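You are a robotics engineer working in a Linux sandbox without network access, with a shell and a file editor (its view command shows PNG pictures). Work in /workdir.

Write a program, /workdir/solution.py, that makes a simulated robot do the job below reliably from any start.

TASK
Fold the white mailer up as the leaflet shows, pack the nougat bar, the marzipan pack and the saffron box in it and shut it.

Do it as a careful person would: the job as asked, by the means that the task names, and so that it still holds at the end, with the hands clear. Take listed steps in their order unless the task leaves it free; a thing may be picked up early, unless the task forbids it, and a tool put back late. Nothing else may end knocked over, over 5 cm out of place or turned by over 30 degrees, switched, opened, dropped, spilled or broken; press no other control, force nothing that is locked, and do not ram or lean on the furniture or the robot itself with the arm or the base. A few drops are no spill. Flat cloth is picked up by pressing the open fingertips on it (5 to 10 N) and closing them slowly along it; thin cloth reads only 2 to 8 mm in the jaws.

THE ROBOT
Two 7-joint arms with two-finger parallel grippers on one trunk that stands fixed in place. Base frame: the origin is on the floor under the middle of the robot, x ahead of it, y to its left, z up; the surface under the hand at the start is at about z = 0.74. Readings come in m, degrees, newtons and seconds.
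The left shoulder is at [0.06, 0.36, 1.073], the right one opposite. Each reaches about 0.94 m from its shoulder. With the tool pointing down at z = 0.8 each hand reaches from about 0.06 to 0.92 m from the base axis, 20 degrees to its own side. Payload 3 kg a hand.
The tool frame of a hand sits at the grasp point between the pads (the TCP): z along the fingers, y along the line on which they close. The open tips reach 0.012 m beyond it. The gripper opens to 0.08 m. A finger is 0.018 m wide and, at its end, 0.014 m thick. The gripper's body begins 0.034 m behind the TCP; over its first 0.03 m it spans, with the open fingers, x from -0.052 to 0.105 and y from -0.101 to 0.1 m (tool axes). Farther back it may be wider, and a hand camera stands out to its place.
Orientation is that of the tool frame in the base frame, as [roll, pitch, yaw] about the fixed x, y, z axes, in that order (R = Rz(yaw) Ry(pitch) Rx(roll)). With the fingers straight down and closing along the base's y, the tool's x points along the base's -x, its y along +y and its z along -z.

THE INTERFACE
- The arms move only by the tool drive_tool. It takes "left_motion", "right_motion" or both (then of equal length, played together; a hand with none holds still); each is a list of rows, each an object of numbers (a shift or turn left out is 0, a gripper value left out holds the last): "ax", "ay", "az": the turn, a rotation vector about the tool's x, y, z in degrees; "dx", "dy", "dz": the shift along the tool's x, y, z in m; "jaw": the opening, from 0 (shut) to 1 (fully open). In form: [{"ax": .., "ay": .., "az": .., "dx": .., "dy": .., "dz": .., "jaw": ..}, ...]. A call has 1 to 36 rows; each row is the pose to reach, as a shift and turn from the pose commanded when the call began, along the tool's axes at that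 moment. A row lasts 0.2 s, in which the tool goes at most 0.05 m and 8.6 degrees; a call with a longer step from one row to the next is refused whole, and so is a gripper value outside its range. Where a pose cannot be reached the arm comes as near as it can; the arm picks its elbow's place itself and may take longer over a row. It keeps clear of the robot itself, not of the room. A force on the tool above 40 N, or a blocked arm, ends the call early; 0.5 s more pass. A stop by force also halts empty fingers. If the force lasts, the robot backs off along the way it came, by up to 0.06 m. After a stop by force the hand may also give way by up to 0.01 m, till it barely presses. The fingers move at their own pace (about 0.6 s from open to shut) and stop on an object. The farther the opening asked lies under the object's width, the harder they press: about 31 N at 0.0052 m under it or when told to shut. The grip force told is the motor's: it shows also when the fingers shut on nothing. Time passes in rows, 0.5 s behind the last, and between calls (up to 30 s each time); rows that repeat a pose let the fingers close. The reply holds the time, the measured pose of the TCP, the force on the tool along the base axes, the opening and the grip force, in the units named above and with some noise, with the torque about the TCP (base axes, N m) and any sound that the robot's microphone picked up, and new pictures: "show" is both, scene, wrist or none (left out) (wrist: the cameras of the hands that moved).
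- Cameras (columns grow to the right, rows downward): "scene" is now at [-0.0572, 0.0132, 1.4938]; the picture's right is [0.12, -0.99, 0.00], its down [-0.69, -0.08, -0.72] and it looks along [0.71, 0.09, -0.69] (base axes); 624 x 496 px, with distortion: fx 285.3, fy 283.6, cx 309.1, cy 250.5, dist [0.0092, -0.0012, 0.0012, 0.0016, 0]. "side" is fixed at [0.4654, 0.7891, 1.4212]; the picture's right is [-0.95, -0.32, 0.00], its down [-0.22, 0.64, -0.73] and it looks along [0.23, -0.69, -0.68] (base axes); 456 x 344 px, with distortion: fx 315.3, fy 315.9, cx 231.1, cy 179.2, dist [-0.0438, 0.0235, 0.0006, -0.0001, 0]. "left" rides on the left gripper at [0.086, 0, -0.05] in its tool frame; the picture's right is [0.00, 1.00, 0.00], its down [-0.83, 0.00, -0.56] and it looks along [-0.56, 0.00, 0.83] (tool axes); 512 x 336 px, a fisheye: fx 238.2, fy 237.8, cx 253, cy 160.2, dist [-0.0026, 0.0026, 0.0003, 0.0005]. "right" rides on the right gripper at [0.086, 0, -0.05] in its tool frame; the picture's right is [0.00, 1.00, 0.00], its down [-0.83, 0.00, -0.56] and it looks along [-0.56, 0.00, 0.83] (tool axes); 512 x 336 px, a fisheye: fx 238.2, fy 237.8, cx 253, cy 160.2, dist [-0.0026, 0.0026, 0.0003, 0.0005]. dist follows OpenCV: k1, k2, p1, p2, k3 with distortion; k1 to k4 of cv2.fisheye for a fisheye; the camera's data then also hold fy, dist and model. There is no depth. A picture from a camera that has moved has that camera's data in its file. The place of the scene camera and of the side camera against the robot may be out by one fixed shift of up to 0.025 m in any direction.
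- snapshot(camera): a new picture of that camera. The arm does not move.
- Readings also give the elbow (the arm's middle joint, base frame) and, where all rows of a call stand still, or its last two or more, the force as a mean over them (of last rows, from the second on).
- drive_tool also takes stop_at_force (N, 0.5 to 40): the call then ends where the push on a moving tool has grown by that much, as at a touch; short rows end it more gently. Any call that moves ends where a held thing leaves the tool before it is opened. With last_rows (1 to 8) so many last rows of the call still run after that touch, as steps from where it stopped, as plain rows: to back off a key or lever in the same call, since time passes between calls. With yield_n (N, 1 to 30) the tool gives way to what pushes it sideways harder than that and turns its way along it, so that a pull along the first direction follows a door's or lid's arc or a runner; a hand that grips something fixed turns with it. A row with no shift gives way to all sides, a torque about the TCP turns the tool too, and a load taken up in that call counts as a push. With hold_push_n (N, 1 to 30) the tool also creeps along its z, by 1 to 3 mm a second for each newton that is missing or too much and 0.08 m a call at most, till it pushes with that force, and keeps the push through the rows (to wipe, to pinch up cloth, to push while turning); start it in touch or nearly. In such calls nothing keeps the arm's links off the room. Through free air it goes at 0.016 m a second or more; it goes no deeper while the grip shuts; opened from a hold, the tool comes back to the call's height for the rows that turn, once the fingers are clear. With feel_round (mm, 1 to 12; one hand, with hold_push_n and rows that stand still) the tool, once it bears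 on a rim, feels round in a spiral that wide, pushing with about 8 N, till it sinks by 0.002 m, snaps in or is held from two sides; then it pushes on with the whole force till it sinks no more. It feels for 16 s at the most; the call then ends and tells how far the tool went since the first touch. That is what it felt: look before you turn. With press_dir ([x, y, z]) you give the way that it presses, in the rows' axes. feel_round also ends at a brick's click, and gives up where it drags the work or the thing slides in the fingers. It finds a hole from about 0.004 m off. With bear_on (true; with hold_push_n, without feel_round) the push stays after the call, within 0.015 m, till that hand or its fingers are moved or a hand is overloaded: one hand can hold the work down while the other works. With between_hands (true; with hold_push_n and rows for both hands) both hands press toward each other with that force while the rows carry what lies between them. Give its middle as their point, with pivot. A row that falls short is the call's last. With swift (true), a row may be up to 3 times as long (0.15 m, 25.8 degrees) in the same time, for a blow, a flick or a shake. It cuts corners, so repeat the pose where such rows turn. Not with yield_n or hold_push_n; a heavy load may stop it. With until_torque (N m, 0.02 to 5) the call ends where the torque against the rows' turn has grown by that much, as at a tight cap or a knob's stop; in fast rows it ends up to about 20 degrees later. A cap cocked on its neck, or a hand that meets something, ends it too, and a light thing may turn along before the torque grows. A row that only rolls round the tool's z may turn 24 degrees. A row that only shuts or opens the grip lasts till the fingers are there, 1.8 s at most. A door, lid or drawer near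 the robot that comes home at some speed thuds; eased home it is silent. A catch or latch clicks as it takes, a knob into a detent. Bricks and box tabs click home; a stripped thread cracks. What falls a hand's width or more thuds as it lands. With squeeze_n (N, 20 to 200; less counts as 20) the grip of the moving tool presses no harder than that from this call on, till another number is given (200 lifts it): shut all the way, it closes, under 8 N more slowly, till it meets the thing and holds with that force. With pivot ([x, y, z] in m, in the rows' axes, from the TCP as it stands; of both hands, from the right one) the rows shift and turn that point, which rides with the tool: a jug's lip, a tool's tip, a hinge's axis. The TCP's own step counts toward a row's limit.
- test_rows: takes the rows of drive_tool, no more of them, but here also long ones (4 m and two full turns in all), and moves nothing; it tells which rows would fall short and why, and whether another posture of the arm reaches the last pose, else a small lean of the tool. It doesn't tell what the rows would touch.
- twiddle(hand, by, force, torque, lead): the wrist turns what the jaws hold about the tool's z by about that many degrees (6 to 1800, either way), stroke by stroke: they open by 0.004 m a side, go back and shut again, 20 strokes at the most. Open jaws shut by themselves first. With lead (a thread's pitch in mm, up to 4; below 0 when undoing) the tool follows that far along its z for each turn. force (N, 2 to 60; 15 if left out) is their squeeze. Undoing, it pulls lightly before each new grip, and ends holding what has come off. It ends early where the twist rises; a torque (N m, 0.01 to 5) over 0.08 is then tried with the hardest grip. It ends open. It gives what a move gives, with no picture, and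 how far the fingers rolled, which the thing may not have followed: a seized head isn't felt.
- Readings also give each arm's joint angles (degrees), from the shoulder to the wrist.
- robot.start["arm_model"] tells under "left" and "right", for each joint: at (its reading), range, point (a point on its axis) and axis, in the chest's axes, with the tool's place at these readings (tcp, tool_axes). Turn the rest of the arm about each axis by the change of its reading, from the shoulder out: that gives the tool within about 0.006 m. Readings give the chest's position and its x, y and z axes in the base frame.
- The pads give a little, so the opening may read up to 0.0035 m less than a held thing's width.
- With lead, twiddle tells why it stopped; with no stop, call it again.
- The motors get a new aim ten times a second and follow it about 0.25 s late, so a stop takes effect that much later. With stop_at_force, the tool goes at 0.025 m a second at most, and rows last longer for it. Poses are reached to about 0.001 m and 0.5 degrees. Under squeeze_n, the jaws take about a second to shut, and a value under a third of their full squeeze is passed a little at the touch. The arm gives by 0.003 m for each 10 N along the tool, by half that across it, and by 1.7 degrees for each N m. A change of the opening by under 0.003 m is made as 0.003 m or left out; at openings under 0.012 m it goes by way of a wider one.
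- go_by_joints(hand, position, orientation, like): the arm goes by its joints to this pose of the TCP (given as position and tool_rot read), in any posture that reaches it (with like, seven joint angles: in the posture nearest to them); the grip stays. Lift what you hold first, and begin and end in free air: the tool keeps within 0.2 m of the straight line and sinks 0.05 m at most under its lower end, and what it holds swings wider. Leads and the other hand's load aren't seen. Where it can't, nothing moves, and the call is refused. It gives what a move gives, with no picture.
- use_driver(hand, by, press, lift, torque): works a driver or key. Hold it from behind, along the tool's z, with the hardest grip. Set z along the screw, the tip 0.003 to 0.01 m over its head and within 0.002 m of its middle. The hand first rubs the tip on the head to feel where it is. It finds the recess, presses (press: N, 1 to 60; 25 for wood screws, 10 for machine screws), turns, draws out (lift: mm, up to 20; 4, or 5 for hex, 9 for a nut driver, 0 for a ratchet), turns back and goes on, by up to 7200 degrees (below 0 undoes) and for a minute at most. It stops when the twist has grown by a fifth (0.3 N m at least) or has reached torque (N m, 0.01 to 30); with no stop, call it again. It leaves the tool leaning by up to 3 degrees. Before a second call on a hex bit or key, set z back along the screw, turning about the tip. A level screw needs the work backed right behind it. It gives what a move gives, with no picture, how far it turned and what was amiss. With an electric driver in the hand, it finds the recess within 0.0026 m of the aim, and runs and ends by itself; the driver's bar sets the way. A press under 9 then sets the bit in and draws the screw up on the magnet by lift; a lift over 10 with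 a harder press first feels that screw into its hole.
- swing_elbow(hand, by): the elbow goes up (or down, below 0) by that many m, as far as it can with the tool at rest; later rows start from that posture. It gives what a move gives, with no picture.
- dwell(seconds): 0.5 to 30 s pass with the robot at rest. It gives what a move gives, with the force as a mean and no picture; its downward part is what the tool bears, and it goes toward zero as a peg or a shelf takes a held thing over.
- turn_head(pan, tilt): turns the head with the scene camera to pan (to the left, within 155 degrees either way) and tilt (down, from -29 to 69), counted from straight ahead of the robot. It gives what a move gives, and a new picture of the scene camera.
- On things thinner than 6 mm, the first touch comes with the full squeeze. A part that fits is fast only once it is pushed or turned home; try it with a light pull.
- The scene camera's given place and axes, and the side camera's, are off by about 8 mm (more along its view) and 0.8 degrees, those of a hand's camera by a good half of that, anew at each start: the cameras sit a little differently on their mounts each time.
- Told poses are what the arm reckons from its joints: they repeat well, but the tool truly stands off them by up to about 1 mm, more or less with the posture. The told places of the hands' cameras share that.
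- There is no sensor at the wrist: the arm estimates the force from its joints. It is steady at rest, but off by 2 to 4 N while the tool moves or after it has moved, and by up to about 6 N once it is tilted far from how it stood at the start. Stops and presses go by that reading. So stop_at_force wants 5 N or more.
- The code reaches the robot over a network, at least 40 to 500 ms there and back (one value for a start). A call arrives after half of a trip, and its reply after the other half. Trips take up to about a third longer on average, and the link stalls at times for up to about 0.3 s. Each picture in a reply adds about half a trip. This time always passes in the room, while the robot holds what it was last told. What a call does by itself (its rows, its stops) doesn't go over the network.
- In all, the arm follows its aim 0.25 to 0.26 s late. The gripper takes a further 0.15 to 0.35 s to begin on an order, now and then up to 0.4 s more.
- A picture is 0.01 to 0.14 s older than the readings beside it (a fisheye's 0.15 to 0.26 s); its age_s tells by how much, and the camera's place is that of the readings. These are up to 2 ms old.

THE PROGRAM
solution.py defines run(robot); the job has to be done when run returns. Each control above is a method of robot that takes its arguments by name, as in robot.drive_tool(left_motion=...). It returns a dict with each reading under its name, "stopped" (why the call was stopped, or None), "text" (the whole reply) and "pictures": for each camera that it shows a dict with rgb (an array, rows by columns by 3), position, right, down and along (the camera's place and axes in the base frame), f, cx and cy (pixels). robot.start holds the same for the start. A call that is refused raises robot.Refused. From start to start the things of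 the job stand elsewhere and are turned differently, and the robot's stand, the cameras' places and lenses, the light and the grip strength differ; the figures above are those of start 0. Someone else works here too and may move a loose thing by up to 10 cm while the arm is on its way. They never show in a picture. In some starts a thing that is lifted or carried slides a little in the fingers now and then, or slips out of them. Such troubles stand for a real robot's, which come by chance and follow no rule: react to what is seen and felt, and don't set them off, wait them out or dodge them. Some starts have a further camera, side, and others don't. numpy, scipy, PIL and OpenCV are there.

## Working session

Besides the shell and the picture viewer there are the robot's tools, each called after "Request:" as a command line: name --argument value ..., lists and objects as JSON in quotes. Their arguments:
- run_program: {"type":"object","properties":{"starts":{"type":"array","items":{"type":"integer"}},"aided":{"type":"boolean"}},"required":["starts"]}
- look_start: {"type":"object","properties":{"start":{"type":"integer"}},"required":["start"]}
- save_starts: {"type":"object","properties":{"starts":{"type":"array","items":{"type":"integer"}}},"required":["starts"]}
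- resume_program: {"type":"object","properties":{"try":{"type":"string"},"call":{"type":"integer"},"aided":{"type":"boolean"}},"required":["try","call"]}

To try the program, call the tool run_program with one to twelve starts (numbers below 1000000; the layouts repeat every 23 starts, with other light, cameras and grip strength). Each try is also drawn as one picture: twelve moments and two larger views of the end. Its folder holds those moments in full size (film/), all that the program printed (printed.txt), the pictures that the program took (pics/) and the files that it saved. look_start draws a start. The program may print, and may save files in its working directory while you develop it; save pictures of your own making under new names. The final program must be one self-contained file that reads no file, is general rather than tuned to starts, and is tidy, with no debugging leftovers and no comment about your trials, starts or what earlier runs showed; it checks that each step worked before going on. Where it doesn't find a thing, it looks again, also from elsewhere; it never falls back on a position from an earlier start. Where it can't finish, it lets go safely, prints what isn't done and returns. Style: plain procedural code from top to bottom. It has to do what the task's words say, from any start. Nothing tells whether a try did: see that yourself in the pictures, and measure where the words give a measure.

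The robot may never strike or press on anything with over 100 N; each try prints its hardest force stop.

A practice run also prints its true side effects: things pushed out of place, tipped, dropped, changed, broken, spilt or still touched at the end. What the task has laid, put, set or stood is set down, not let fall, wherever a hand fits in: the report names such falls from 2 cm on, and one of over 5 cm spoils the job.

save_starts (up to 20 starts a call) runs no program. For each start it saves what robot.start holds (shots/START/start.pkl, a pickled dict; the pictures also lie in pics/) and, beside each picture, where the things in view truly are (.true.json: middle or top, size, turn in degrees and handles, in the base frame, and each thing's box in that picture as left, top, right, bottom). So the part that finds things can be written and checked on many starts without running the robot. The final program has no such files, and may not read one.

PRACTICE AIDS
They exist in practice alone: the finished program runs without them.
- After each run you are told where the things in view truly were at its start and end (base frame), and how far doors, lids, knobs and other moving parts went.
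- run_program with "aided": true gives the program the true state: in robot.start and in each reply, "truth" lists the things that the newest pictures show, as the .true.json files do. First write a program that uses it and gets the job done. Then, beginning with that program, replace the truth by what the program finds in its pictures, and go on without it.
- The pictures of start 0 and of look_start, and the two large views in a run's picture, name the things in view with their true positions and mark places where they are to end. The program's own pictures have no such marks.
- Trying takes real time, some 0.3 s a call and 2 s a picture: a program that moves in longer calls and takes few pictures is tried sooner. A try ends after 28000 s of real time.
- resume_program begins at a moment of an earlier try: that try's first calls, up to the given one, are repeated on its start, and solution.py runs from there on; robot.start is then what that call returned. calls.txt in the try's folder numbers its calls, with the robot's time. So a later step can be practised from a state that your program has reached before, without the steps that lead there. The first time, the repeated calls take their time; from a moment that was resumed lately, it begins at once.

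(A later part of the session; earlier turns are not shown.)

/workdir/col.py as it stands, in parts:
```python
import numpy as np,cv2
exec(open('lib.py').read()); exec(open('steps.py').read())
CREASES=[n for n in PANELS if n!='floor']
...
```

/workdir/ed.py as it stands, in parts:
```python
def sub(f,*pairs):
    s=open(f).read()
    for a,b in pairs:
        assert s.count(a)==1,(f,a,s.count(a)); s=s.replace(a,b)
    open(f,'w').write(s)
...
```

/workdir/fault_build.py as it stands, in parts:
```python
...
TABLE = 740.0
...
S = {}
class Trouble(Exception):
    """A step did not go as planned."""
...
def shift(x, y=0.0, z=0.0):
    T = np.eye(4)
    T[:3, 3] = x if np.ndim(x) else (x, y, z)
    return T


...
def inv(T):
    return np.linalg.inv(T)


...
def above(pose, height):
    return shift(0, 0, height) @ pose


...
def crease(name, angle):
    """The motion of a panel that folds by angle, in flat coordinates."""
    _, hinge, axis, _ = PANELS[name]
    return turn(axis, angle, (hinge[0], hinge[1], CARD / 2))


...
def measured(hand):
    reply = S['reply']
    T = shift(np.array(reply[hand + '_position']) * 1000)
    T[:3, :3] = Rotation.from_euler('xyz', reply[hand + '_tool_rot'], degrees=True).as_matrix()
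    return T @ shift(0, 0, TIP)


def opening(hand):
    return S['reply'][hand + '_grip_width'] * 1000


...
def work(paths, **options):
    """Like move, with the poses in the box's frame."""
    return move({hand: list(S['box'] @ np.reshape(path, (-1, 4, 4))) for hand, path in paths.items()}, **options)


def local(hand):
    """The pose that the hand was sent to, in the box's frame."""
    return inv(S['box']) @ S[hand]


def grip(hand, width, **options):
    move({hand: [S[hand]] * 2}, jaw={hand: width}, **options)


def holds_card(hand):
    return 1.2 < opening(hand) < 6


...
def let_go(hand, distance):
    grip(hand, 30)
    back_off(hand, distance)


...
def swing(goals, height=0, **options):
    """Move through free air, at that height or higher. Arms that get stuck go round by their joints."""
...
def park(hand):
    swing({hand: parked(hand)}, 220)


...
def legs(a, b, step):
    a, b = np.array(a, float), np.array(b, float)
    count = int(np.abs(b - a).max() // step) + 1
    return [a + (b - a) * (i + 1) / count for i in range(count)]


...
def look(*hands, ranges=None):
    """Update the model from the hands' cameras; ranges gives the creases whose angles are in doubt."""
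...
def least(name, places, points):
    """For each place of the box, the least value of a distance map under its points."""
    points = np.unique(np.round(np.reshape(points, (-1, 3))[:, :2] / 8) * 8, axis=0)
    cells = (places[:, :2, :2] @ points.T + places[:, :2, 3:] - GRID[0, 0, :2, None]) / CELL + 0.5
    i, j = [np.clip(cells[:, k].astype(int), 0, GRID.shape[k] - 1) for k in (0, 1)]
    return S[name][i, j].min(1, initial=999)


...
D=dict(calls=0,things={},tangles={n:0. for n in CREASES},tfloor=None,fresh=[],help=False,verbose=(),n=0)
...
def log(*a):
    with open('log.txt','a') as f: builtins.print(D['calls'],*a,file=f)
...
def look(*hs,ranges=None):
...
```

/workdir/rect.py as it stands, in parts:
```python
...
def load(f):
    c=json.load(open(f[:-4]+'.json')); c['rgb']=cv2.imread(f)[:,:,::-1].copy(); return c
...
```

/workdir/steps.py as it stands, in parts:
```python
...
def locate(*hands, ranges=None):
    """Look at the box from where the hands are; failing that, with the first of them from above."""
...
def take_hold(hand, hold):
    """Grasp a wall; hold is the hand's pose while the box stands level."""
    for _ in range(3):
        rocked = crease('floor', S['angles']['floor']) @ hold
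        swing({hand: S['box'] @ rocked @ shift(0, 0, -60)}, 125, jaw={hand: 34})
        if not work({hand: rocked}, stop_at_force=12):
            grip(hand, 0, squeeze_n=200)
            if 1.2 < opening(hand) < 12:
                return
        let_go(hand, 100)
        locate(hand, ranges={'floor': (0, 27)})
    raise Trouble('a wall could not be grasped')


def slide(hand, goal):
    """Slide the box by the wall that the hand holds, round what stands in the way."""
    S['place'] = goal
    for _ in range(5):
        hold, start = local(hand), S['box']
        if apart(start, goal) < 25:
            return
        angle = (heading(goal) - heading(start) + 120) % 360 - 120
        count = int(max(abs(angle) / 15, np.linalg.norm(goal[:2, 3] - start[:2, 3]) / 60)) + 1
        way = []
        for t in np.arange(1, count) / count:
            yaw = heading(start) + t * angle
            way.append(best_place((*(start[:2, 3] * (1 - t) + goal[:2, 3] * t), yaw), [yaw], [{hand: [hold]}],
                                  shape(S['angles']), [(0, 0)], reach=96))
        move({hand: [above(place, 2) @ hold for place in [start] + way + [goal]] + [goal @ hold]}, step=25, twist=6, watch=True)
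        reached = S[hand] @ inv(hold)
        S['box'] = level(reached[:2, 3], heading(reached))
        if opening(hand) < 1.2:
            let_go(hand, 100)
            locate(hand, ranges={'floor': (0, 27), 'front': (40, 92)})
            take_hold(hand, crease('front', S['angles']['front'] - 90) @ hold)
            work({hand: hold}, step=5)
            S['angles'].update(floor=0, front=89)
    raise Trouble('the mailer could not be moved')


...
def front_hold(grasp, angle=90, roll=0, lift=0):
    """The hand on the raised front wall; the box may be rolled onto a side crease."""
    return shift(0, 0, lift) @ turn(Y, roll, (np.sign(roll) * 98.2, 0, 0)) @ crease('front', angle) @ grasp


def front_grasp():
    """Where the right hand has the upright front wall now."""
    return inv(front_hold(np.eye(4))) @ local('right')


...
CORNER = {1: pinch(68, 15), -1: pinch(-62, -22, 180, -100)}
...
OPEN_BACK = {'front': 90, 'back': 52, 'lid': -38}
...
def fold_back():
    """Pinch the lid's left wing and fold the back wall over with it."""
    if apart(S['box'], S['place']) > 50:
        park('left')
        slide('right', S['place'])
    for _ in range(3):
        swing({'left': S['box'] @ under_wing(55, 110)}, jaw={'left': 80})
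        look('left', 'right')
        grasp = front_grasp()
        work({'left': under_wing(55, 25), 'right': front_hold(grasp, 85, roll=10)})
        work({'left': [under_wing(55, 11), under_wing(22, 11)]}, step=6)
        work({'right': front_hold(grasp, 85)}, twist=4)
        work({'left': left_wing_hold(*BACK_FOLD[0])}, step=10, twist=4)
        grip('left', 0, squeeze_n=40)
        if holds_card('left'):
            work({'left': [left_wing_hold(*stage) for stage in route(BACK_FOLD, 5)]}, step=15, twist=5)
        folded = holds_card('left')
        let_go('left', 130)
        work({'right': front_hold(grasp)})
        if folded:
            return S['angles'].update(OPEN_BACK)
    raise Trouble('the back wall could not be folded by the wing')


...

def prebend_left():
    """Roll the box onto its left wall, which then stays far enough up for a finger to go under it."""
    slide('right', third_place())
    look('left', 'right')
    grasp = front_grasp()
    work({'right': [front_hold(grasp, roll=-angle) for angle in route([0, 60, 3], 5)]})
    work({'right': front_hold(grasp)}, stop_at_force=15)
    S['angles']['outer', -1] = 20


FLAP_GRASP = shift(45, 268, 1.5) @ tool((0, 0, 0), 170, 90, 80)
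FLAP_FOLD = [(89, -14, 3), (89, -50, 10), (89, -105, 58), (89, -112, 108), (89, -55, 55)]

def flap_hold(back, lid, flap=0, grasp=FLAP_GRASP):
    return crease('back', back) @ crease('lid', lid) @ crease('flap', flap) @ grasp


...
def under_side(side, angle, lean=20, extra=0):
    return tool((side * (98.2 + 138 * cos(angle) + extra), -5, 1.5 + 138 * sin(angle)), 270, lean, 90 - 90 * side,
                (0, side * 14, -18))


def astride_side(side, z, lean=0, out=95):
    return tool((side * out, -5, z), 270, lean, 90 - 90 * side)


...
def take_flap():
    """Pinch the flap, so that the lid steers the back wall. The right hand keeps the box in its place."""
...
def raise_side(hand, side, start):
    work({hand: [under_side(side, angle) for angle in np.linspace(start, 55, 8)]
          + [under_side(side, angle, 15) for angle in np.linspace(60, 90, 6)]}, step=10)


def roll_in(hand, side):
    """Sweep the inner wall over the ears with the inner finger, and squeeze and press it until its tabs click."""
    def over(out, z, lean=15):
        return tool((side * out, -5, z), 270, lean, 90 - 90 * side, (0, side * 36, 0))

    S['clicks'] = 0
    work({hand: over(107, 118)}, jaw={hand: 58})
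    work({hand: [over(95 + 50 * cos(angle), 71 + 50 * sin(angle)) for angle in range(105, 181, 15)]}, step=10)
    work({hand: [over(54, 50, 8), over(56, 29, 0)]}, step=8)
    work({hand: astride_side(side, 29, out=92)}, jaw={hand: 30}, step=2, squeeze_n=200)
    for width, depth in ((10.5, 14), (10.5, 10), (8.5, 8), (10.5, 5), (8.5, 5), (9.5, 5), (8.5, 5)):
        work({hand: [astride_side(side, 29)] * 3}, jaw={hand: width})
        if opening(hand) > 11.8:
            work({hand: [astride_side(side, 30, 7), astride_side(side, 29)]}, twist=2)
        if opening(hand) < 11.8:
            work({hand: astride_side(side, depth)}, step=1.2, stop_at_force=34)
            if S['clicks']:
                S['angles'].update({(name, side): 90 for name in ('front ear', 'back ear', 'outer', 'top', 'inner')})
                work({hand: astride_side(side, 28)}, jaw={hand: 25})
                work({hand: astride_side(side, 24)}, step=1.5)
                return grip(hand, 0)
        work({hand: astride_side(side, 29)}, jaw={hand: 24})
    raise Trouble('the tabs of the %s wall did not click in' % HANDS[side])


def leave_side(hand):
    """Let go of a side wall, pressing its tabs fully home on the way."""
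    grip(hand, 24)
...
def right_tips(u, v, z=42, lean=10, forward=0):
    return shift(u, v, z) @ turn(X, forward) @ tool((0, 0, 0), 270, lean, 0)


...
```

```bash
cd /workdir && python3 - <<'P'
import pickle,glob
for f in sorted(glob.glob('/workdir/runs/125*/look_*_prebend_left.pkl'))[:3]+sorted(glob.glob('/workdir/runs/125*/look_*_take_flap.pkl'))[:2]:
    d=pickle.load(open(f,'rb'))
    print(f[14:],d['seen'])
P
python3 -c "
from PIL import Image
d='runs/125_start95/pics/'
ims=[Image.open(d+n).convert('RGB') for n in ('113_left.png','114_right.png','120_left.png','121_right.png')]
m=Image.new('RGB',(1024,672))
for i,im in enumerate(ims): m.paste(im,((i%2)*512,(i//2)*336))
m.save('m.png')"; cat fault_build.py
```

```text
125_start101/look_09_prebend_left.pkl ['floor', ('front ear', 1), 'front', ('outer', 1), ('top', 1), ('back ear', 1), ('inner', 1), 'back', ('front ear', -1), ('back ear', -1), ('wing', 1)]
125_start103/look_09_prebend_left.pkl ['floor', ('front ear', 1), 'front', ('outer', 1), ('top', 1), ('back ear', 1), ('inner', 1), 'back', ('front ear', -1), ('back ear', -1), ('wing', 1), ('outer', -1)]
125_start104/look_09_prebend_left.pkl ['floor', ('front ear', 1), 'front', ('outer', 1), ('top', 1), ('back ear', 1), ('inner', 1), 'back', ('front ear', -1), ('back ear', -1), ('outer', -1)]
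125_start101/look_10_take_flap.pkl ['floor', ('front ear', 1), 'front', ('outer', 1), ('top', 1), ('back ear', 1), 'flap', ('inner', 1), 'back', ('front ear', -1), 'lid', ('wing', 1)]
125_start103/look_10_take_flap.pkl ['floor', ('front ear', 1), 'front', ('outer', 1), ('top', 1), ('back ear', 1), ('inner', 1), 'back', 'flap', ('front ear', -1), 'lid', ('wing', 1)]
"""Fold the mailer, pack the three goods and shut it. Lengths are in mm, angles in degrees."""
import re
from contextlib import suppress
from itertools import product

import numpy as np
import cv2
from scipy import ndimage
from scipy.spatial.transform import Rotation

TABLE = 740.0
TIP = 12.0
X, Y, Z = np.eye(3)
CELL = 5.0
GRID = np.stack(np.broadcast_arrays(*np.mgrid[150:1150:CELL, -750:900:CELL], TABLE), -1)
TRAY = (-0.3, -0.21)
S = {}


class Trouble(Exception):
    """A step did not go as planned."""


class Stuck(Trouble):
    """An arm is at the end of its reach, or in the other's way."""


# ---------------------------------------------------------------- geometry

def sin(a):
    return np.sin(np.radians(a))


def cos(a):
    return np.cos(np.radians(a))


def shift(x, y=0.0, z=0.0):
    T = np.eye(4)
    T[:3, 3] = x if np.ndim(x) else (x, y, z)
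    return T


def turn(axis, angle, about=(0, 0, 0)):
    x, y, z = axis
    K = np.array([[0, -z, y], [z, 0, -x], [-y, x, 0]], float)
    T = np.eye(4)
    T[:3, :3] += sin(angle) * K + (1 - cos(angle)) * K @ K
    T[:3, 3] = about - T[:3, :3] @ about
    return T


def unit(vectors):
    return vectors / np.linalg.norm(vectors, axis=-1, keepdims=True)


def inv(T):
    return np.linalg.inv(T)


def apply(T, points):
    return np.asarray(points, float) @ T[:3, :3].T + T[:3, 3]


def rotvec(T):
    return Rotation.from_matrix(T[:3, :3]).as_rotvec(degrees=True)


def from_rotvec(vector, place=(0, 0, 0)):
    T = shift(np.array(place, float))
    T[:3, :3] = Rotation.from_rotvec(vector, degrees=True).as_matrix()
    return T


def between(A, B, t):
    D = inv(A) @ B
    return A @ from_rotvec(rotvec(D) * t, D[:3, 3] * t)


def heading(T):
    return np.degrees(np.arctan2(T[1, 0], T[0, 0]))


def level(place, yaw):
    """A frame that lies on the table."""
    return shift(place[0], place[1], TABLE) @ turn(Z, yaw)


def apart(A, B):
    """The greatest distance between the corners of the box's floor at two places."""
    return np.linalg.norm(apply(A - B, [(u, v, 0) for u in (-98, 98) for v in (-56, 56)]), axis=1).max()


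def above(pose, height):
    return shift(0, 0, height) @ pose


def tool(place, camera, lean=0.0, toward=0.0, contact=(0, 0, 0)):
    """Pose of the fingertips, pointing down.

    camera is the azimuth of the camera's side; the hand leans toward another azimuth.
    contact is the point of the fingers (tool axes, from the tips) that comes to place.
    """
    lean_axis = (-sin(toward), cos(toward), 0)
    return (shift(np.array(place, float)) @ turn(lean_axis, lean) @ turn(Z, camera) @ turn(X, 180)
            @ shift(-np.array(contact, float)))


def mirrored(side, pose):
    """A pose that is meant for the box's right side, for that side."""
    return np.diag([side, 1, 1, 1]) @ pose @ np.diag([1, side, 1, 1])


# ---------------------------------------------------------------- the blank
# Flat coordinates: x to the right, y toward the lid, z up, origin under the middle of the floor.
# Each panel: parent, a point of its hinge, the hinge's axis, outline. The floor may rock on its back edge.

CARD = 3.0
PANELS = {
    'floor': (None, (0, 56.5), -X, [(-98.2, -56.5), (98.2, -56.5), (98.2, 56.5), (-98.2, 56.5)]),
    'front': ('floor', (0, -56.5), -X, [(-94.8, -56.5), (-94.8, -123.5), (-10, -123.5), (-7, -116.5), (0, -113.5),
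                                        (7, -116.5), (10, -123.5), (94.8, -123.5), (94.8, -56.5)]),
    'back': ('floor', (0, 56.5), X, [(-94.8, 56.5), (94.8, 56.5), (94.8, 123.5), (-94.8, 123.5)]),
    'lid': ('back', (0, 123.5), X, [(-87, 123.5), (87, 123.5), (87, 233), (-87, 233)]),
    'flap': ('lid', (0, 233), X, [(-82.5, 233), (82.5, 233), (82.5, 276), (80, 285), (73.5, 291.5), (64.5, 294),
                                  (-64.5, 294), (-73.5, 291.5), (-80, 285), (-82.5, 276)]),
}
for side in (-1, 1):
    for name, parent, hinge, outline in (
            ('front ear', 'front', 94.8, [(94.8, -59.5), (94.8, -121), (123, -120), (147, -106), (147, -59.5)]),
            ('back ear', 'back', 94.8, [(94.8, 59.5), (147, 59.5), (147, 106), (123, 120), (94.8, 121)]),
            ('outer', 'floor', 98.2, [(98.2, -58), (165.3, -58), (165.3, 58), (98.2, 58)]),
            ('top', ('outer', side), 165.3, [(165.3, -54), (172, -54), (172, 54), (165.3, 54)]),
            ('inner', ('top', side), 172, [(172, -54), (236, -51), (236, 51), (172, 54)]),
            ('wing', 'lid', 87, [(87, 125), (100, 127), (115, 136), (130, 150), (145, 172), (145, 206), (87, 226)])):
        PANELS[name, side] = (parent, (side * hinge, 0), -side * Y, [(side * x, y) for x, y in outline][::side])
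FLAT = dict.fromkeys(PANELS, 0.0)


def crease(name, angle):
    """The motion of a panel that folds by angle, in flat coordinates."""
    _, hinge, axis, _ = PANELS[name]
    return turn(axis, angle, (hinge[0], hinge[1], CARD / 2))


def panel_frames(box, angles):
    frames = {}
    for name, (parent, *_) in PANELS.items():
        frames[name] = frames.get(parent, box) @ crease(name, angles.get(name, 0))
    return frames


# ---------------------------------------------------------------- moving

ROWS = 36
HANDS = {-1: 'left', 1: 'right'}
SHOULDERS = {'left': np.array([60, 360, 1073.0]), 'right': np.array([60, -360, 1073.0])}


def measured(hand):
    reply = S['reply']
    T = shift(np.array(reply[hand + '_position']) * 1000)
    T[:3, :3] = Rotation.from_euler('xyz', reply[hand + '_tool_rot'], degrees=True).as_matrix()
    return T @ shift(0, 0, TIP)


def opening(hand):
    return S['reply'][hand + '_grip_width'] * 1000


def row(start, goal, jaw):
    D = shift(0, 0, TIP) @ inv(start) @ goal @ shift(0, 0, -TIP)
    values = dict(zip(('dx', 'dy', 'dz', 'ax', 'ay', 'az'), map(float, np.r_[D[:3, 3] / 1000, rotvec(D)])))
    if jaw is not None:
        values['jaw'] = float(np.clip(jaw / 80, 0, 1))
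    return values


def in_steps(paths, step, twist):
    """The hands' paths from where they are, cut into equally many short steps."""
    poses = {hand: [S[hand]] for hand in paths}
    for k in range(max(map(len, paths.values()))):
        ends = {hand: (poses[hand][-1], path[min(k, len(path) - 1)]) for hand, path in paths.items()}
        size = max(max(np.linalg.norm(B[:3, 3] - A[:3, 3]) / step, np.linalg.norm(rotvec(inv(A) @ B)) / twist)
                   for A, B in ends.values())
        count = max(int(size + 0.999), 1)
        for hand, (A, B) in ends.items():
            poses[hand] += [between(A, B, (i + 1) / count) for i in range(count)]
    return {hand: poses[hand][1:] for hand in paths}


def move(paths, jaw=None, step=40.0, twist=8.0, watch=False, **options):
    """Take the fingertips of one or both hands through their poses.

    True if it ended early: at a touch (with stop_at_force) or at the loss of the held thing (with watch).
    """
    paths = {hand: path if isinstance(path, list) else [path] for hand, path in paths.items()}
    goals = {hand: path[-1][:3, 3] for hand, path in paths.items()}
    misses = 0
    while all(paths.values()) and misses < 4:
        paths = in_steps(paths, step, twist)
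        rows = {hand + '_motion': [row(S[hand], T, (jaw or {}).get(hand)) for T in paths[hand][:ROWS]] for hand in paths}
        reply = S['reply'] = S['robot'].drive_tool(**rows, **options)
        stop, short = reply['stopped'] or '', re.search(r'out of reach.*?row (\d+)', reply['text'])
        lost = 'left the tool' in stop
        S['clicks'] += reply['text'].count('click')
        for hand in HANDS.values():
            if hand + ' hand' in stop or (hand in paths and (stop or short)):
                S[hand] = measured(hand)
            elif hand in paths:
                S[hand] = paths[hand][:ROWS][-1]
        done, count = ROWS, min(map(len, paths.values()))
        if lost and not watch:
            done = int(re.search(r'row (\d+)', stop)[1]) - 1
        elif lost or stop and 'stop_at_force' in options:
            return True
        elif stop:
            raise (Stuck if 'other arm' in stop else Trouble)(stop)
        elif short and int(short[1]) < count:  # the call ended there: go on to a later pose
            misses += 1
            done = min(int(short[1]) + 3 * misses, count - 1)
        paths = {hand: path[done:] for hand, path in paths.items()}
    if any(np.linalg.norm(S[hand][:3, 3] - goal) > 12 for hand, goal in goals.items()):
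        raise Stuck('a hand does not reach its place')
    return False


def work(paths, **options):
    """Like move, with the poses in the box's frame."""
    return move({hand: list(S['box'] @ np.reshape(path, (-1, 4, 4))) for hand, path in paths.items()}, **options)


def local(hand):
    """The pose that the hand was sent to, in the box's frame."""
    return inv(S['box']) @ S[hand]


def grip(hand, width, **options):
    move({hand: [S[hand]] * 2}, jaw={hand: width}, **options)


def holds_card(hand):
    return 1.2 < opening(hand) < 6


def back_off(hand, distance):
    move({hand: S[hand] @ shift(0, 0, -distance)})


def let_go(hand, distance):
    grip(hand, 30)
    back_off(hand, distance)


def way_round(hand, start, end):
    """Poses from start to end, turning the way round that keeps the wrist's roll within its range."""
    shortest = (heading(end) - heading(start) + 180) % 360 - 180
    turned = turn(Z, shortest, start[:3, 3]) @ start
    ways = []
    for angle in (shortest, shortest - np.copysign(360, shortest)):
        way = [between(turned, end, t) for t in np.linspace(0, 1, 25)]
        way = [turn(Z, angle * (t - 1), T[:3, 3]) @ T for t, T in zip(np.linspace(0, 1, 25), way)]
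        rolls = np.unwrap(np.r_[S['reply'][hand + '_joint angles'][6], posture(hand, np.array(way))[4]], period=360)
        ways.append((abs(rolls[-1] + 45) + abs(angle) / 50, way[::8]))
    return min(ways, key=lambda option: option[0])[1]


ELBOW_UP = (0, 15, 0, 120, 0, 55, 0)


def by_joints(hand, goal, like=ELBOW_UP):
    """Go through free air by the joints, ending in a posture like the given one; False if there is no way."""
    tcp = goal @ shift(0, 0, -TIP)
    try:
        S['reply'] = S['robot'].go_by_joints(
            hand=hand, position=(tcp[:3, 3] / 1000).tolist(), like=list(map(float, like)),
            orientation=Rotation.from_matrix(tcp[:3, :3]).as_euler('xyz', degrees=True).tolist())
    except S['robot'].Refused:
        return False
    S[hand] = measured(hand)
    return True


def parked(hand):
    side = 1 if hand == 'right' else -1
    return tool((520, -side * max(400 - side * S['box'][1, 3], 330), TABLE + 280), 180)


def swing(goals, height=0, **options):
    """Move through free air, at that height or higher. Arms that get stuck go round by their joints."""
    def raised(pose, least_height):
        return above(pose, max(TABLE + least_height - pose[2, 3], 0)) if least_height else pose

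    try:
        move({hand: way_round(hand, raised(S[hand], height), raised(goal, height)) + [goal] for hand, goal in goals.items()},
             **options)
    except Stuck:
        if any(S[hand][2, 3] < TABLE + 90 for hand in goals):
            raise
        for hand in goals:
            by_joints(hand, parked(hand))
        if not all(by_joints(hand, raised(goal, 280)) for hand, goal in goals.items()):
            raise
        move(goals, **options)
    S.update({hand: measured(hand) for hand in goals})


def travel(hand, goal, like=ELBOW_UP):
    """Go through free air, changing the arm's posture on the way or else at its end."""
    if not by_joints(hand, goal, like):
        swing({hand: goal}, goal[2, 3] - TABLE)
        by_joints(hand, goal, like)


def elbow_out(hand):
    joints = np.array(S['reply'][hand + '_joint angles'])
    travel(hand, S[hand], joints + (60 - joints[2]) * np.array([-0.8, 0, 1, 0, -0.8, 0, 0.4]))


def elbows_up():
    """Raise an elbow that has sunk, before it gets in the other arm's way."""
    for hand in HANDS.values():
        height = S['reply'][hand + '_elbow'][2]
        if height < 1.24:
            S['reply'] = S['robot'].swing_elbow(hand=hand, by=1.34 - height)


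def park(hand):
    swing({hand: parked(hand)}, 220)


def bear_on(hand, force):
    """Press straight down from just above, softly at first, and keep pressing until the hand next moves."""
    for push in (force / 2, force):
        move({hand: [S[hand]] * 8}, hold_push_n=push, bear_on=True, press_dir=(-S[hand][2, :3]).tolist())
        S[hand] = measured(hand)


def lift_off(hand, height):
    move({hand: above(S[hand], height)})
    S[hand] = measured(hand)


def legs(a, b, step):
    a, b = np.array(a, float), np.array(b, float)
    count = int(np.abs(b - a).max() // step) + 1
    return [a + (b - a) * (i + 1) / count for i in range(count)]


def route(stages, step):
    """Values that lead from each stage to the next in small steps."""
    return [values for a, b in zip(stages, stages[1:]) for values in legs(a, b, step)]

# ---------------------------------------------------------------- pictures

def picture(camera, data=None):
    """A hand camera's pose, lens and colours. tint holds log(R/G) and log(G/B), counted from the table's wood."""
    data = data or S['robot'].snapshot(camera=camera)['pictures'][camera]
    pose = shift(np.array(data['position']) * 1000)
    pose[:3, :3] = np.array([data['right'], data['down'], data['along']]).T
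    logs = np.log(cv2.GaussianBlur(data['rgb'].astype(np.float32), (0, 0), 0.8) + 6)
    rows, columns = np.indices(logs.shape[:2])
    across, down = np.abs(columns - data['cx']), rows - data['cy']
    own_hand = (down > 125 - across ** 2 / 1100) | (down > 52) & (across < 60 + opening(camera) * 1.2 + (down - 52) * 0.6)
    logs[own_hand | (np.hypot(across, down) > 245)] = np.nan
    view = dict(data, camera=camera, pose=pose, tint=logs[..., :2] - logs[..., 1:],
                other_hand=measured('left' if camera == 'right' else 'right'))
    if camera not in S['wood']:
        tints = sample(view, 'tint', GRID[50:140, 70:270]).reshape(-1, 2)
        S['wood'][camera] = np.median(tints[np.abs(tints.sum(1) - 0.75) < 0.25], axis=0)
< truncated lines 376-1633 >
...ork({hand: [on_flap(flap, start) for flap in (102, 109, 114, 119)]
             + [on_flap(119, lid) for lid in np.linspace(start, 67, 6)[1:]]}, step=3.5, stop_at_force=14):
        return False
    work({hand: behind_edge(69)}, jaw={hand: 60}, twist=5)
    return not work({hand: [behind_edge(lid) for lid in (75, 80, 85)]}, step=2, stop_at_force=14)


def press_lid(side):
    """Press on the lid's front; False if the fingers do not get down to the box's top."""
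    hand = HANDS[side]
    swing({hand: S['box'] @ mirrored(side, tool((0, -35, 120), 0))}, 120, jaw={hand: 0})
    work({hand: mirrored(side, tool((0, -35, 66), 0))}, step=2.5, stop_at_force=18)
    S['angles'].update(lid=90, flap=90)
    return local(hand)[2, 3] < 76


def shut_lid():
    """Tuck in the wings and the flap and press the lid down; the lid's angle tells how far that has got."""
    side = nearer_side()
    hand, other = HANDS[side], HANDS[-side]
    for _ in range(5):
        wings_out = S['angles']['lid'] < 30
        going = not wings_out or tuck_wings()
        if wings_out:
            leave_wing(side)
        if going and S['angles']['lid'] < 75:
            going = tuck_flap(side, wings_out)
            lift_off(hand, 40)
        going = going and press_lid(side)
        if abs(local(other)[0, 3]) < 130:
            leave_wing(-side)
        swing({hand: S['box'] @ mirrored(side, tool((90, -10, 215), 0))}, 215)
        park(other)
        gaping = shown_in_box(hand, 'marzipan pack', 'saffron box') > 0.03
        S['angles'].update({('wing', each): 48 if gaping else 90 for each in HANDS})
        locate(hand, ranges={'lid': (-15, 15) if gaping else (36, 93)})
        if going and S['angles']['lid'] > 85:
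            return
    raise Trouble('the lid does not stay shut')


# ---------------------------------------------------------------- the job

STEPS = [(survey, 'finding the mailer'), (take_blank, 'raising the front wall'), (fold_front, 'folding the front wall'),
         (fold_back, 'folding the back wall'), (fold_left_ears, 'folding the left ears'),
         (close_left_side, 'rolling in the left wall'), (fold_right_ears, 'folding the right ears'),
         (close_right_side, 'rolling in the right wall'), (pack_goods, 'packing the goods'),
         (fold_wings, 'folding the wings'), (crush_flap, 'folding the flap'), (shut_lid, 'shutting the lid')]


def let_go_safely(hand):
    S[hand] = measured(hand)
    if S['reply'][hand + '_finger_force'] > 8 and opening(hand) > 30:
        set_down(hand)
    elif S[hand][2, 3] < TABLE + 200:
        grip(hand, max(opening(hand), 30))
        back_off(hand, 100)


def run(robot):
    S.update(robot=robot, reply=robot.start, wood={}, clicks=0, box=np.eye(4))
    S.update({hand: measured(hand) for hand in HANDS.values()})
    for k, (step, _) in enumerate(STEPS):
        try:
            step()
        except Exception as trouble:
            print('Stopped: %s. Not done: %s.' % (trouble, ', '.join(words for _, words in STEPS[k:])))
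            for hand in HANDS.values():
                try:
                    let_go_safely(hand)
                except (Trouble, robot.Refused) as trouble:
                    print('The %s hand could not be drawn clear: %s.' % (hand, trouble))
            return
    print('The mailer is folded, packed and shut.')

# ---------------------------------------------------------------- development aids
import pickle,builtins,traceback,inspect,time
np.set_printoptions(precision=1,suppress=True,linewidth=200)
CREASES=[n for n in PANELS if n!='floor']
TN={'white mailer':'floor','front wall':'front','back wall':'back','lid':'lid','tuck flap':'flap'}
for sd,w in HANDS.items():
    for a,b in(('front ear','front ear'),('back ear','back ear'),('outer wall','outer'),('wall top','top'),('inner wall','inner'),('lid wing','wing')): TN[w+' '+a]=(b,sd)
MID={'floor':(0,0),'front':(0,-89.8),'back':(0,90.2),'lid':(0,178.4),'flap':(0,263),'front ear':(120,-88.6),'back ear':(120,88.6),'outer':(132,0),'top':(168.9,0),'inner':(205.2,0),'wing':(111.9,178.2)}
def ab(n): return {'front':'FW','back':'BW','lid':'L','flap':'TF','floor':'B'}[n] if isinstance(n,str) else 'lr'[n[1]>0]+''.join(w[0] for w in n[0].split()).upper()
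D=dict(calls=0,things={},tangles={n:0. for n in CREASES},tfloor=None,fresh=[],help=False,verbose=(),n=0)
I=lambda v:np.round(v).astype(int)
def truth(cams=''):
    for c in cams.split(): S['robot'].snapshot(camera=c)
    seen={}
    for t in D['fresh']:
        n=t['name'].replace('white mailer ','')
        if n in TN: seen[TN[n]]=t
        else: D['things'][n]=t
    A=D['tangles']
    for n,t in seen.items():
        if n!='floor': A[n]=t['now']
    ok=lambda n:n=='floor' or (n in seen and ok(PANELS[n][0]))
    F=panel_frames(np.eye(4),A); P=[];Q=[]
    for n,t in seen.items():
        if ok(n):
            m=MID[n] if isinstance(n,str) else (MID[n[0]][0]*n[1],MID[n[0]][1])
            P.append(apply(F[n],(m[0],m[1],1.5))); Q.append(np.array(t['centre'])*1000)
    D['tok']=len(P)>=3
    if len(P)>=3:
        P,Q=np.array(P),np.array(Q); R=Rotation.align_vectors(Q-Q.mean(0),P-P.mean(0))[0].as_matrix()
        T=np.eye(4); T[:3,:3]=R; T[:3,3]=Q.mean(0)-R@P.mean(0); D['tfloor']=T
    D['seen']=seen
    return D['tfloor'],dict(A)
def flat(T): return level(T[:3,3],heading(T))
def log(*a):
    with open('log.txt','a') as f: builtins.print(D['calls'],*a,file=f)
def hands(): return ' '.join('%s%s F%s w%.0f'%(h[0],I((inv(S['box'])@measured(h))[:3,3]),I(S['box'][:3,:3].T@S['reply'][h+'_ft_force']),opening(h)) for h in HANDS.values())
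def st(tag,cams='scene'):
    T,A=truth(cams); E=inv(S['box'])@T
    log(tag,hands(),'box',I(E[:3,3]),I(rotvec(E)),'|',' '.join('%s=%.0f'%(ab(n),A[n]) for n in CREASES if n in D['seen'] and abs(A[n])>1.5 and not (n not in('front','lid','flap',('wing',1),('wing',-1)) and abs(A[n]-90)<3)),
        *['%s%s'%(n[:3],I(p)) for n in GOODS if any(t['name']==n for t in D['fresh']) for p in [apply(inv(flat(T)),np.array(D['things'][n]['centre'])*1000)] if abs(p[0])<90 and abs(p[1])<70 and D.get('goods',tag=='end')])
class Counter:
    def __init__(s,r): s.r=r; s.start=r.start; s.Refused=r.Refused
    def __getattr__(s,n):
        f=getattr(s.r,n)
        def g(*a,**k):
            D['calls']+=1; r=f(*a,**k)
            if n!='snapshot': D['fresh']=[]
            else: D['fresh']+=r.get('truth') or []
            if n!='snapshot':
                who=[f.function for f in inspect.stack(0)[1:8] if f.function not in('move','work','g','both','dmove')]
                S['reply']=r; extra=[l[:150] for l in r['text'].split('\n') if l.startswith('heard') or 'out of reach' in l]+[I(np.array(r[h+'_elbow'])*1000) for h in HANDS.values() if D.get('elbows')]
                with open('moves.txt','a') as o: builtins.print(D['calls'],'/'.join(who[:2]),hands() if 'box' in S else '',*[I(r[h+'_joint angles']) for h in HANDS.values()],r['stopped'] or '',*extra,file=o)
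            return r
        return g
_move=move
def dmove(*a,**k):
    if D.get('split') and any(f.function in D['verbose'] for f in inspect.stack(0)[1:6]):
        P={h:p if isinstance(p,list) else [p] for h,p in a[0].items()}
        for i in range(max(map(len,P.values()))):
            r=_move({h:p[min(i,len(p)-1)] for h,p in P.items()},*a[1:],**k); st('  .','scene right left')
            if r: break
        return r
    r=_move(*a,**k)
    if any(f.function in D['verbose'] for f in inspect.stack(0)[1:6]): st('  .','scene right')
    return r
move=dmove
_picture=picture
def picture(camera,data=None):
    v=_picture(camera,data); D.setdefault('views',[]).append(dict(camera=camera,data={k:v[k] for k in('position','right','down','along','f','fy','cx','cy','dist','model') if k in v},png=cv2.imencode('.png',v['rgb'])[1],opening=opening(camera) if camera in HANDS.values() else 0)); return v
def dump(tag,**k):
    D['n']+=1; pickle.dump(dict(views=D['views'],wood=S['wood'],mounts=S['mounts'],tfloor=D['tfloor'],tangles=dict(D['tangles']),seen=list(D['seen']),things=dict(D['things']),hands={h:(measured(h),opening(h)) for h in HANDS.values()},**k),open('look_%02d_%s.pkl'%(D['n'],tag),'wb')); D['views']=[]
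_look=look
def look(*hs,ranges=None):
    D['views']=[]; box,angles=S['box'],dict(S['angles']); who=[f.function for f in inspect.stack(0)[1:4] if f.function!='locate'][0]
    t=time.process_time(); ok=_look(*hs,ranges=ranges); t=time.process_time()-t
    if not D['fresh']: log('look',who,ok,I((inv(box)@S['box'])[:2,3])); return ok
    T,A=truth('scene'); dump(who,box=box,angles=angles,ranges=ranges); rock=-rotvec(inv(flat(T))@T)[0]; L=flat(T@crease('floor',-max(rock,0))); E=inv(L)@S['box']; P=inv(L)@box
    fit=sum(a for a,b in S['shown'].values()),sum(b for a,b in S['shown'].values())
    log(who,'ok' if ok else 'FAIL','%d/%d'%fit,'was',I(P[:2,3]),'%.0f'%heading(P),'err',E[:2,3],'%.1f'%heading(E),('tilt %s est %.0f'%(I(rotvec(inv(flat(T))@T)[:2]),S['angles']['floor']) if T[2,2]<0.9998 or abs(S['angles']['floor'])>1.5 else ''),'' if D['tok'] else 'STALE',
        ' '.join('%s=%.0f%s'%(ab(n),A[n],'(%+.0f)'%(S['angles'][n]-A[n]) if abs(S['angles'][n]-A[n])>2.5 else '') for n in CREASES if n in D['seen'] and (abs(S['angles'][n]-A[n])>2.5 or n in (ranges or{}) or (n in('front','lid') and abs(A[n])>2))),'t%.1f'%t if t>3 else '')
    if D['help'] and D['tok'] and (not ok or np.linalg.norm(E[:2,3])>4 or abs(heading(E))>2.5 or any(abs(S['angles'][n]-A[n])>8 for n in ranges or{} if n in D['seen'])):
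        log('   HELPED'); S['box']=L; S['angles']=dict(S['angles'])|{'floor':rock*(rock>1.5)}|{n:A[n] for n in D['seen'] if n!='floor' and (angles[n] or n in (ranges or{}))}; return True
    return ok
_find=find_good
def find_good(view,name,near,reach):
    T=_find(view,name,near,reach)
    if D['fresh']:
        truth(); t=D['things'].get(name); D['views']=D['views'][-1:]; dump(name[:4],name=name,near=near,reach=reach)
        if t: G=level(np.array(t['centre'])*1000,t['yaw']); log('good',name,'%.2f'%S['score'],I(np.array(t['centre'])*1000),None if T is None else ((inv(G)@T)[:2,3],round((heading(T)-t['yaw']+90)%180-90)))
    return T
_slide=slide
def slide(hand,goal): log('slide',I(goal[:2,3]),round(heading(goal))); _slide(hand,goal)
_plan=plan_scoop
def plan_scoop(f): r=_plan(f); r=(np.array(D.pop('way')),)+r[1:] if 'way' in D else r; log('plan',*r[:3],-r[3][:3,2]); return r
_map=map_table
def map_table(views):
    _map(views)
    if D['fresh']:
        T,A=truth(); dump('survey',box=S['box']); E=inv(flat(T))@S['box']; log('survey',I(T[:2,3]),round(heading(T)),'err',E[:2,3],'%.1f'%heading(E),*[np.r_[M[:3,3],rotvec(M)] for M in S['mounts'].values()])
_tf,_tw,_aw=tuck_flap,tuck_wings,astride_wing
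def fault(n):
    if n=='flap' and D.get('off'): return
    if D.get('faults',[0])[:1]==[n]: D['faults'].pop(0); log('FAULT',n); return True
def tuck_flap(side,held): return False if fault('flap') else _tf(side,held)
def tuck_wings(): D['off']=-13 if fault('wings') else 0; return _tw()
def astride_wing(*a): return shift(D.get('off',0))@_aw(*a)
def setup(robot):
    S.update(robot=robot, reply=robot.start, wood={}, clicks=0, box=np.eye(4))
    S.update({hand: measured(hand) for hand in HANDS.values()})
def mark(name): pickle.dump(dict(S={k:v for k,v in S.items() if k not in('robot','reply')},D={k:v for k,v in D.items() if k in('calls','things','tangles','tfloor','n')}),open('mark_%s.pkl'%name,'wb'))
def play(robot,first=None,last=None,**options):
    D.update(options); ST=[f for f,_ in STEPS]; names=[f.__name__ for f in ST]
    if first:
        import zlib; M=pickle.loads(zlib.decompress(SAVED)); S['clicks']=0; S.update(M['S']); D.update(M['D']); S.update(robot=Counter(robot),reply=robot.start)
    else: setup(Counter(robot))
    try:
        for f in ST[names.index(first) if first else 0:names.index(last)+1 if last else None]:
            if f is not ST[0]: mark(f.__name__)
            f()
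        log('END')
    except (Trouble,robot.Refused) as e: log('TROUBLE in',f.__name__,str(e)[:300])
    except Exception: log('BUG',traceback.format_exc()[-900:])
    if robot.start.get('truth'): st('end','scene left right')
import os
OWN=int(re.search(r'start(\d+)',os.getcwd())[1])
SLIPS={92:['take_blank','fold_left_ears'],104:['fold_right_ears','pack_goods'],111:['prebend_left']}[OWN]
_dm=move
def move(paths,*a,**k):
    fs=[f.function for f in inspect.stack(0)[1:5]]
    if k.get('watch') and SLIPS and SLIPS[0] in fs:
        log('FAULT slip',SLIPS.pop(0)); (h,p),=paths.items(); _dm({h:p[:len(p)//2+1]},*a,**k); let_go(h,45); grip(h,0); return True
    return _dm(paths,*a,**k)
_ri,_lo,_th,_sl=roll_in,carry_round_lid,take_hold,leave_wing
def roll_in(h,s):
    _ri(h,s)
    if OWN==92: raise Trouble('made up')
def marzipan_offset(p,_f=marzipan_offset):
    if OWN==104: raise ValueError('made up')
    return _f(p)
def take_hold(h,hold):
    if OWN==111 and inspect.stack(0)[1].function!='slide': log('FAULT miss'); S['box']=S['box']@shift(0,-24)
    _th(h,hold)
def leave_wing(s):
    if OWN==111: raise Trouble('made up')
    _sl(s)
_run=run
def run(robot):
    _run(Counter(robot)); st('end','scene left right')
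```

View /workdir/m.png

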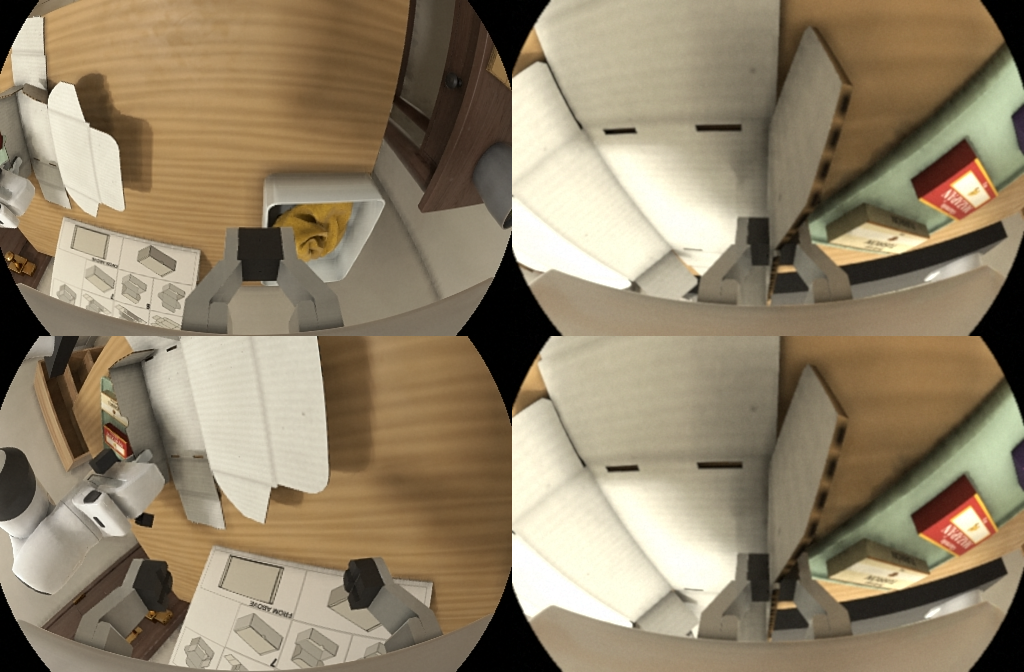

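```bash
cd /workdir && cat ed.py | head -12 && python3 - <<'P'
from ed import sub
sub('steps.py',
('''def slide(hand, goal):
    """Slide the box by the wall that the hand holds, round what stands in the way."""
    S['place'] = goal
    for _ in range(5):
        hold, start''','''def take_again(hand, hold):
    """Grasp a wall anew and set the box level with it."""
    let_go(hand, 100)
    locate(hand, ranges={'floor': (0, 27), 'front': (40, 92)})
    take_hold(hand, crease('front', S['angles']['front'] - 90) @ hold)
    work({hand: hold}, step=5)
    S['angles'].update(floor=0, front=89)


def keep_hold(hand):
    if opening(hand) < 1.2:
        take_again(hand, local(hand))


def slide(hand, goal):
    """Slide the box by the wall that the hand holds, round what stands in the way."""
    S['place'] = goal
    for _ in range(5):
        keep_hold(hand)
        hold, start'''),
('''        if opening(hand) < 1.2:
            let_go(hand, 100)
            locate(hand, ranges={'floor': (0, 27), 'front': (40, 92)})
            take_hold(hand, crease('front', S['angles']['front'] - 90) @ hold)
            work({hand: hold}, step=5)
            S['angles'].update(floor=0, front=89)
    raise''','''    raise'''),
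('''        folded = holds_card('left')
        let_go('left', 130)
        work({'right': front_hold(grasp)})
''','''        folded = holds_card('left') and holds_card('right')
        let_go('left', 130)
        work({'right': front_hold(grasp)})
        keep_hold('right')
'''),
('''    S['angles']['outer', -1] = 20
''','''    S['angles']['outer', -1] = 20
    keep_hold('right')
'''),
('''    """Sweep the inner wall over the ears with the inner finger, and squeeze and press it until its tabs click."""
''','''    """Sweep the inner wall over the ears, and squeeze and press it until its tabs click; False if the side was not up."""
'''),
('''                return grip(hand, 0)
        work({hand: astride_side(side, 29)}, jaw={hand: 24})
''','''                grip(hand, 0)
                return True
            if measured(hand)[2, 3] < TABLE + 18:
                let_go(hand, 120)
                return False
        work({hand: astride_side(side, 29)}, jaw={hand: 24})
'''),
('''    prebend_left()
    take_flap()
    let_go('right', 50)
    swing({'right': S['box'] @ above(under_side(-1, 17, extra=25), 80)}, jaw={'right': 0})
    overhangs = least('to_edge', S['box'][None], [(-195, -5, 0)])[0] < 0
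    start = -4 if overhangs else 14
    grasp = inv(flap_hold(72, -27, 0, np.eye(4))) @ local('left')
    work({'right': [under_side(-1, start, extra=25), under_side(-1, start)]}, step=10)
    raise_side('right', -1, start)
    work({'left': [flap_hold(*stage, 0, grasp) for stage in legs((72, -27), (92, -12), 3)]}, step=10)
    roll_in('right', -1)
''','''    for _ in range(3):
        prebend_left()
        take_flap()
        let_go('right', 50)
        swing({'right': S['box'] @ above(under_side(-1, 17, extra=25), 80)}, jaw={'right': 0})
        overhangs = least('to_edge', S['box'][None], [(-195, -5, 0)])[0] < 0
        start = -4 if overhangs else 14
        grasp = inv(flap_hold(72, -27, 0, np.eye(4))) @ local('left')
        upright = [flap_hold(*stage, 0, grasp) for stage in legs((72, -27), (92, -12), 3)]
        work({'right': [under_side(-1, start, extra=25), under_side(-1, start)]}, step=10)
        raise_side('right', -1, start)
        work({'left': upright}, step=10)
        if roll_in('right', -1):
            break
        work({'left': upright[::-1]}, step=10)
        let_go('left', 70)
        park('left')
        S['angles'].update(OPEN_BACK | {('outer', -1): 5})
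        take_again('right', front_hold(CORNER[1]))
    else:
        raise Trouble('the left wall could not be raised')
'''),
('''    grasp = front_grasp()
    work({'left': above(under_side(1, 21, extra=25), 80)})
    work({'right': front_hold(grasp, roll=-10)}, twist=3)
    work({'left': [under_side(1, 21, extra=25), under_side(1, 21)]}, step=10)
    work({'right': front_hold(grasp)}, twist=3)
    raise_side('left', 1, 21)
    roll_in('left', 1)
''','''    """The right hand tips the box, so that the left one gets under the side and can roll it in."""
    for _ in range(3):
        grasp = front_grasp()
        work({'left': above(under_side(1, 21, extra=25), 80)})
        work({'right': front_hold(grasp, roll=-10)}, twist=3)
        work({'left': [under_side(1, 21, extra=25), under_side(1, 21)]}, step=10)
        work({'right': front_hold(grasp)}, twist=3)
        keep_hold('right')
        raise_side('left', 1, 21)
        if roll_in('left', 1):
            break
        work({'left': right_tips(170, -10, 150)}, jaw={'left': 0})
        take_again('right', front_hold(CORNER[-1]))
        look('left')
    else:
        raise Trouble('the right wall could not be raised')
'''))
P
cat > fault_tail.py <<'P'
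import os
OWN=int(re.search(r'start(\d+)',os.getcwd())[1])
SLIPS={95:[],118:[('prebend_left','skip'),('close_right_side','skip')],122:[('prebend_left','skip'),('close_right_side','out')],
       127:[('fold_back','out'),('prebend_left','out'),('close_right_side','slide')],131:[('fold_back','slide'),('prebend_left','slide')],133:[('prebend_left','high')]}[OWN]
_dm=move
def move(paths,*a,**k):
    fs=[f.function for f in inspect.stack(0)[1:3]]
    if SLIPS and SLIPS[0][0] in fs and 'right' in paths:
        who,how=SLIPS.pop(0); log('FAULT',who,how); p=paths['right']
        if how=='skip': return False
        if how=='slide':
            grip('right',7); r=_dm({h:q[:2] for h,q in paths.items()},*a,**k); grip('right',0)
            return _dm({'right':p[2:]},*a,**k) if len(p)>2 else r
        n=7 if how=='high' else 0
        if n: _dm({'right':p[:n]},*a,**k)
        T=S['right']; let_go('right',30); grip('right',0); _dm(dict(paths,right=[q@shift(0,0,-30) for q in p[n:]]),*a,**k); D['short']=True; return False
    if D.get('short') and 'right' in paths:
        if 'take_again' in [f.function for f in inspect.stack(0)[1:6]]: D['short']=False
        else:
            p=paths['right']; S['right']=measured('right'); r=_dm(dict(paths,right=[q@shift(0,0,-30) for q in p]),*a,**k); return r
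    return _dm(paths,*a,**k)
_ta=take_again
def take_again(h,hold):
    log('take_again'); _ta(h,hold@shift(0,0,30) if D.get('short') else hold)
P
./mk "last='close_right_side'" && cat fault_tail.py >> solution.py
```

```text
def sub(f,*pairs):
    s=open(f).read()
    for a,b in pairs:
        assert s.count(a)==1,(f,a,s.count(a)); s=s.replace(a,b)
    open(f,'w').write(s)
def span(f,a,b=None):
    s=open(f).read(); i=s.index(a); return s[i:s.index(b,i) if b else None]
```

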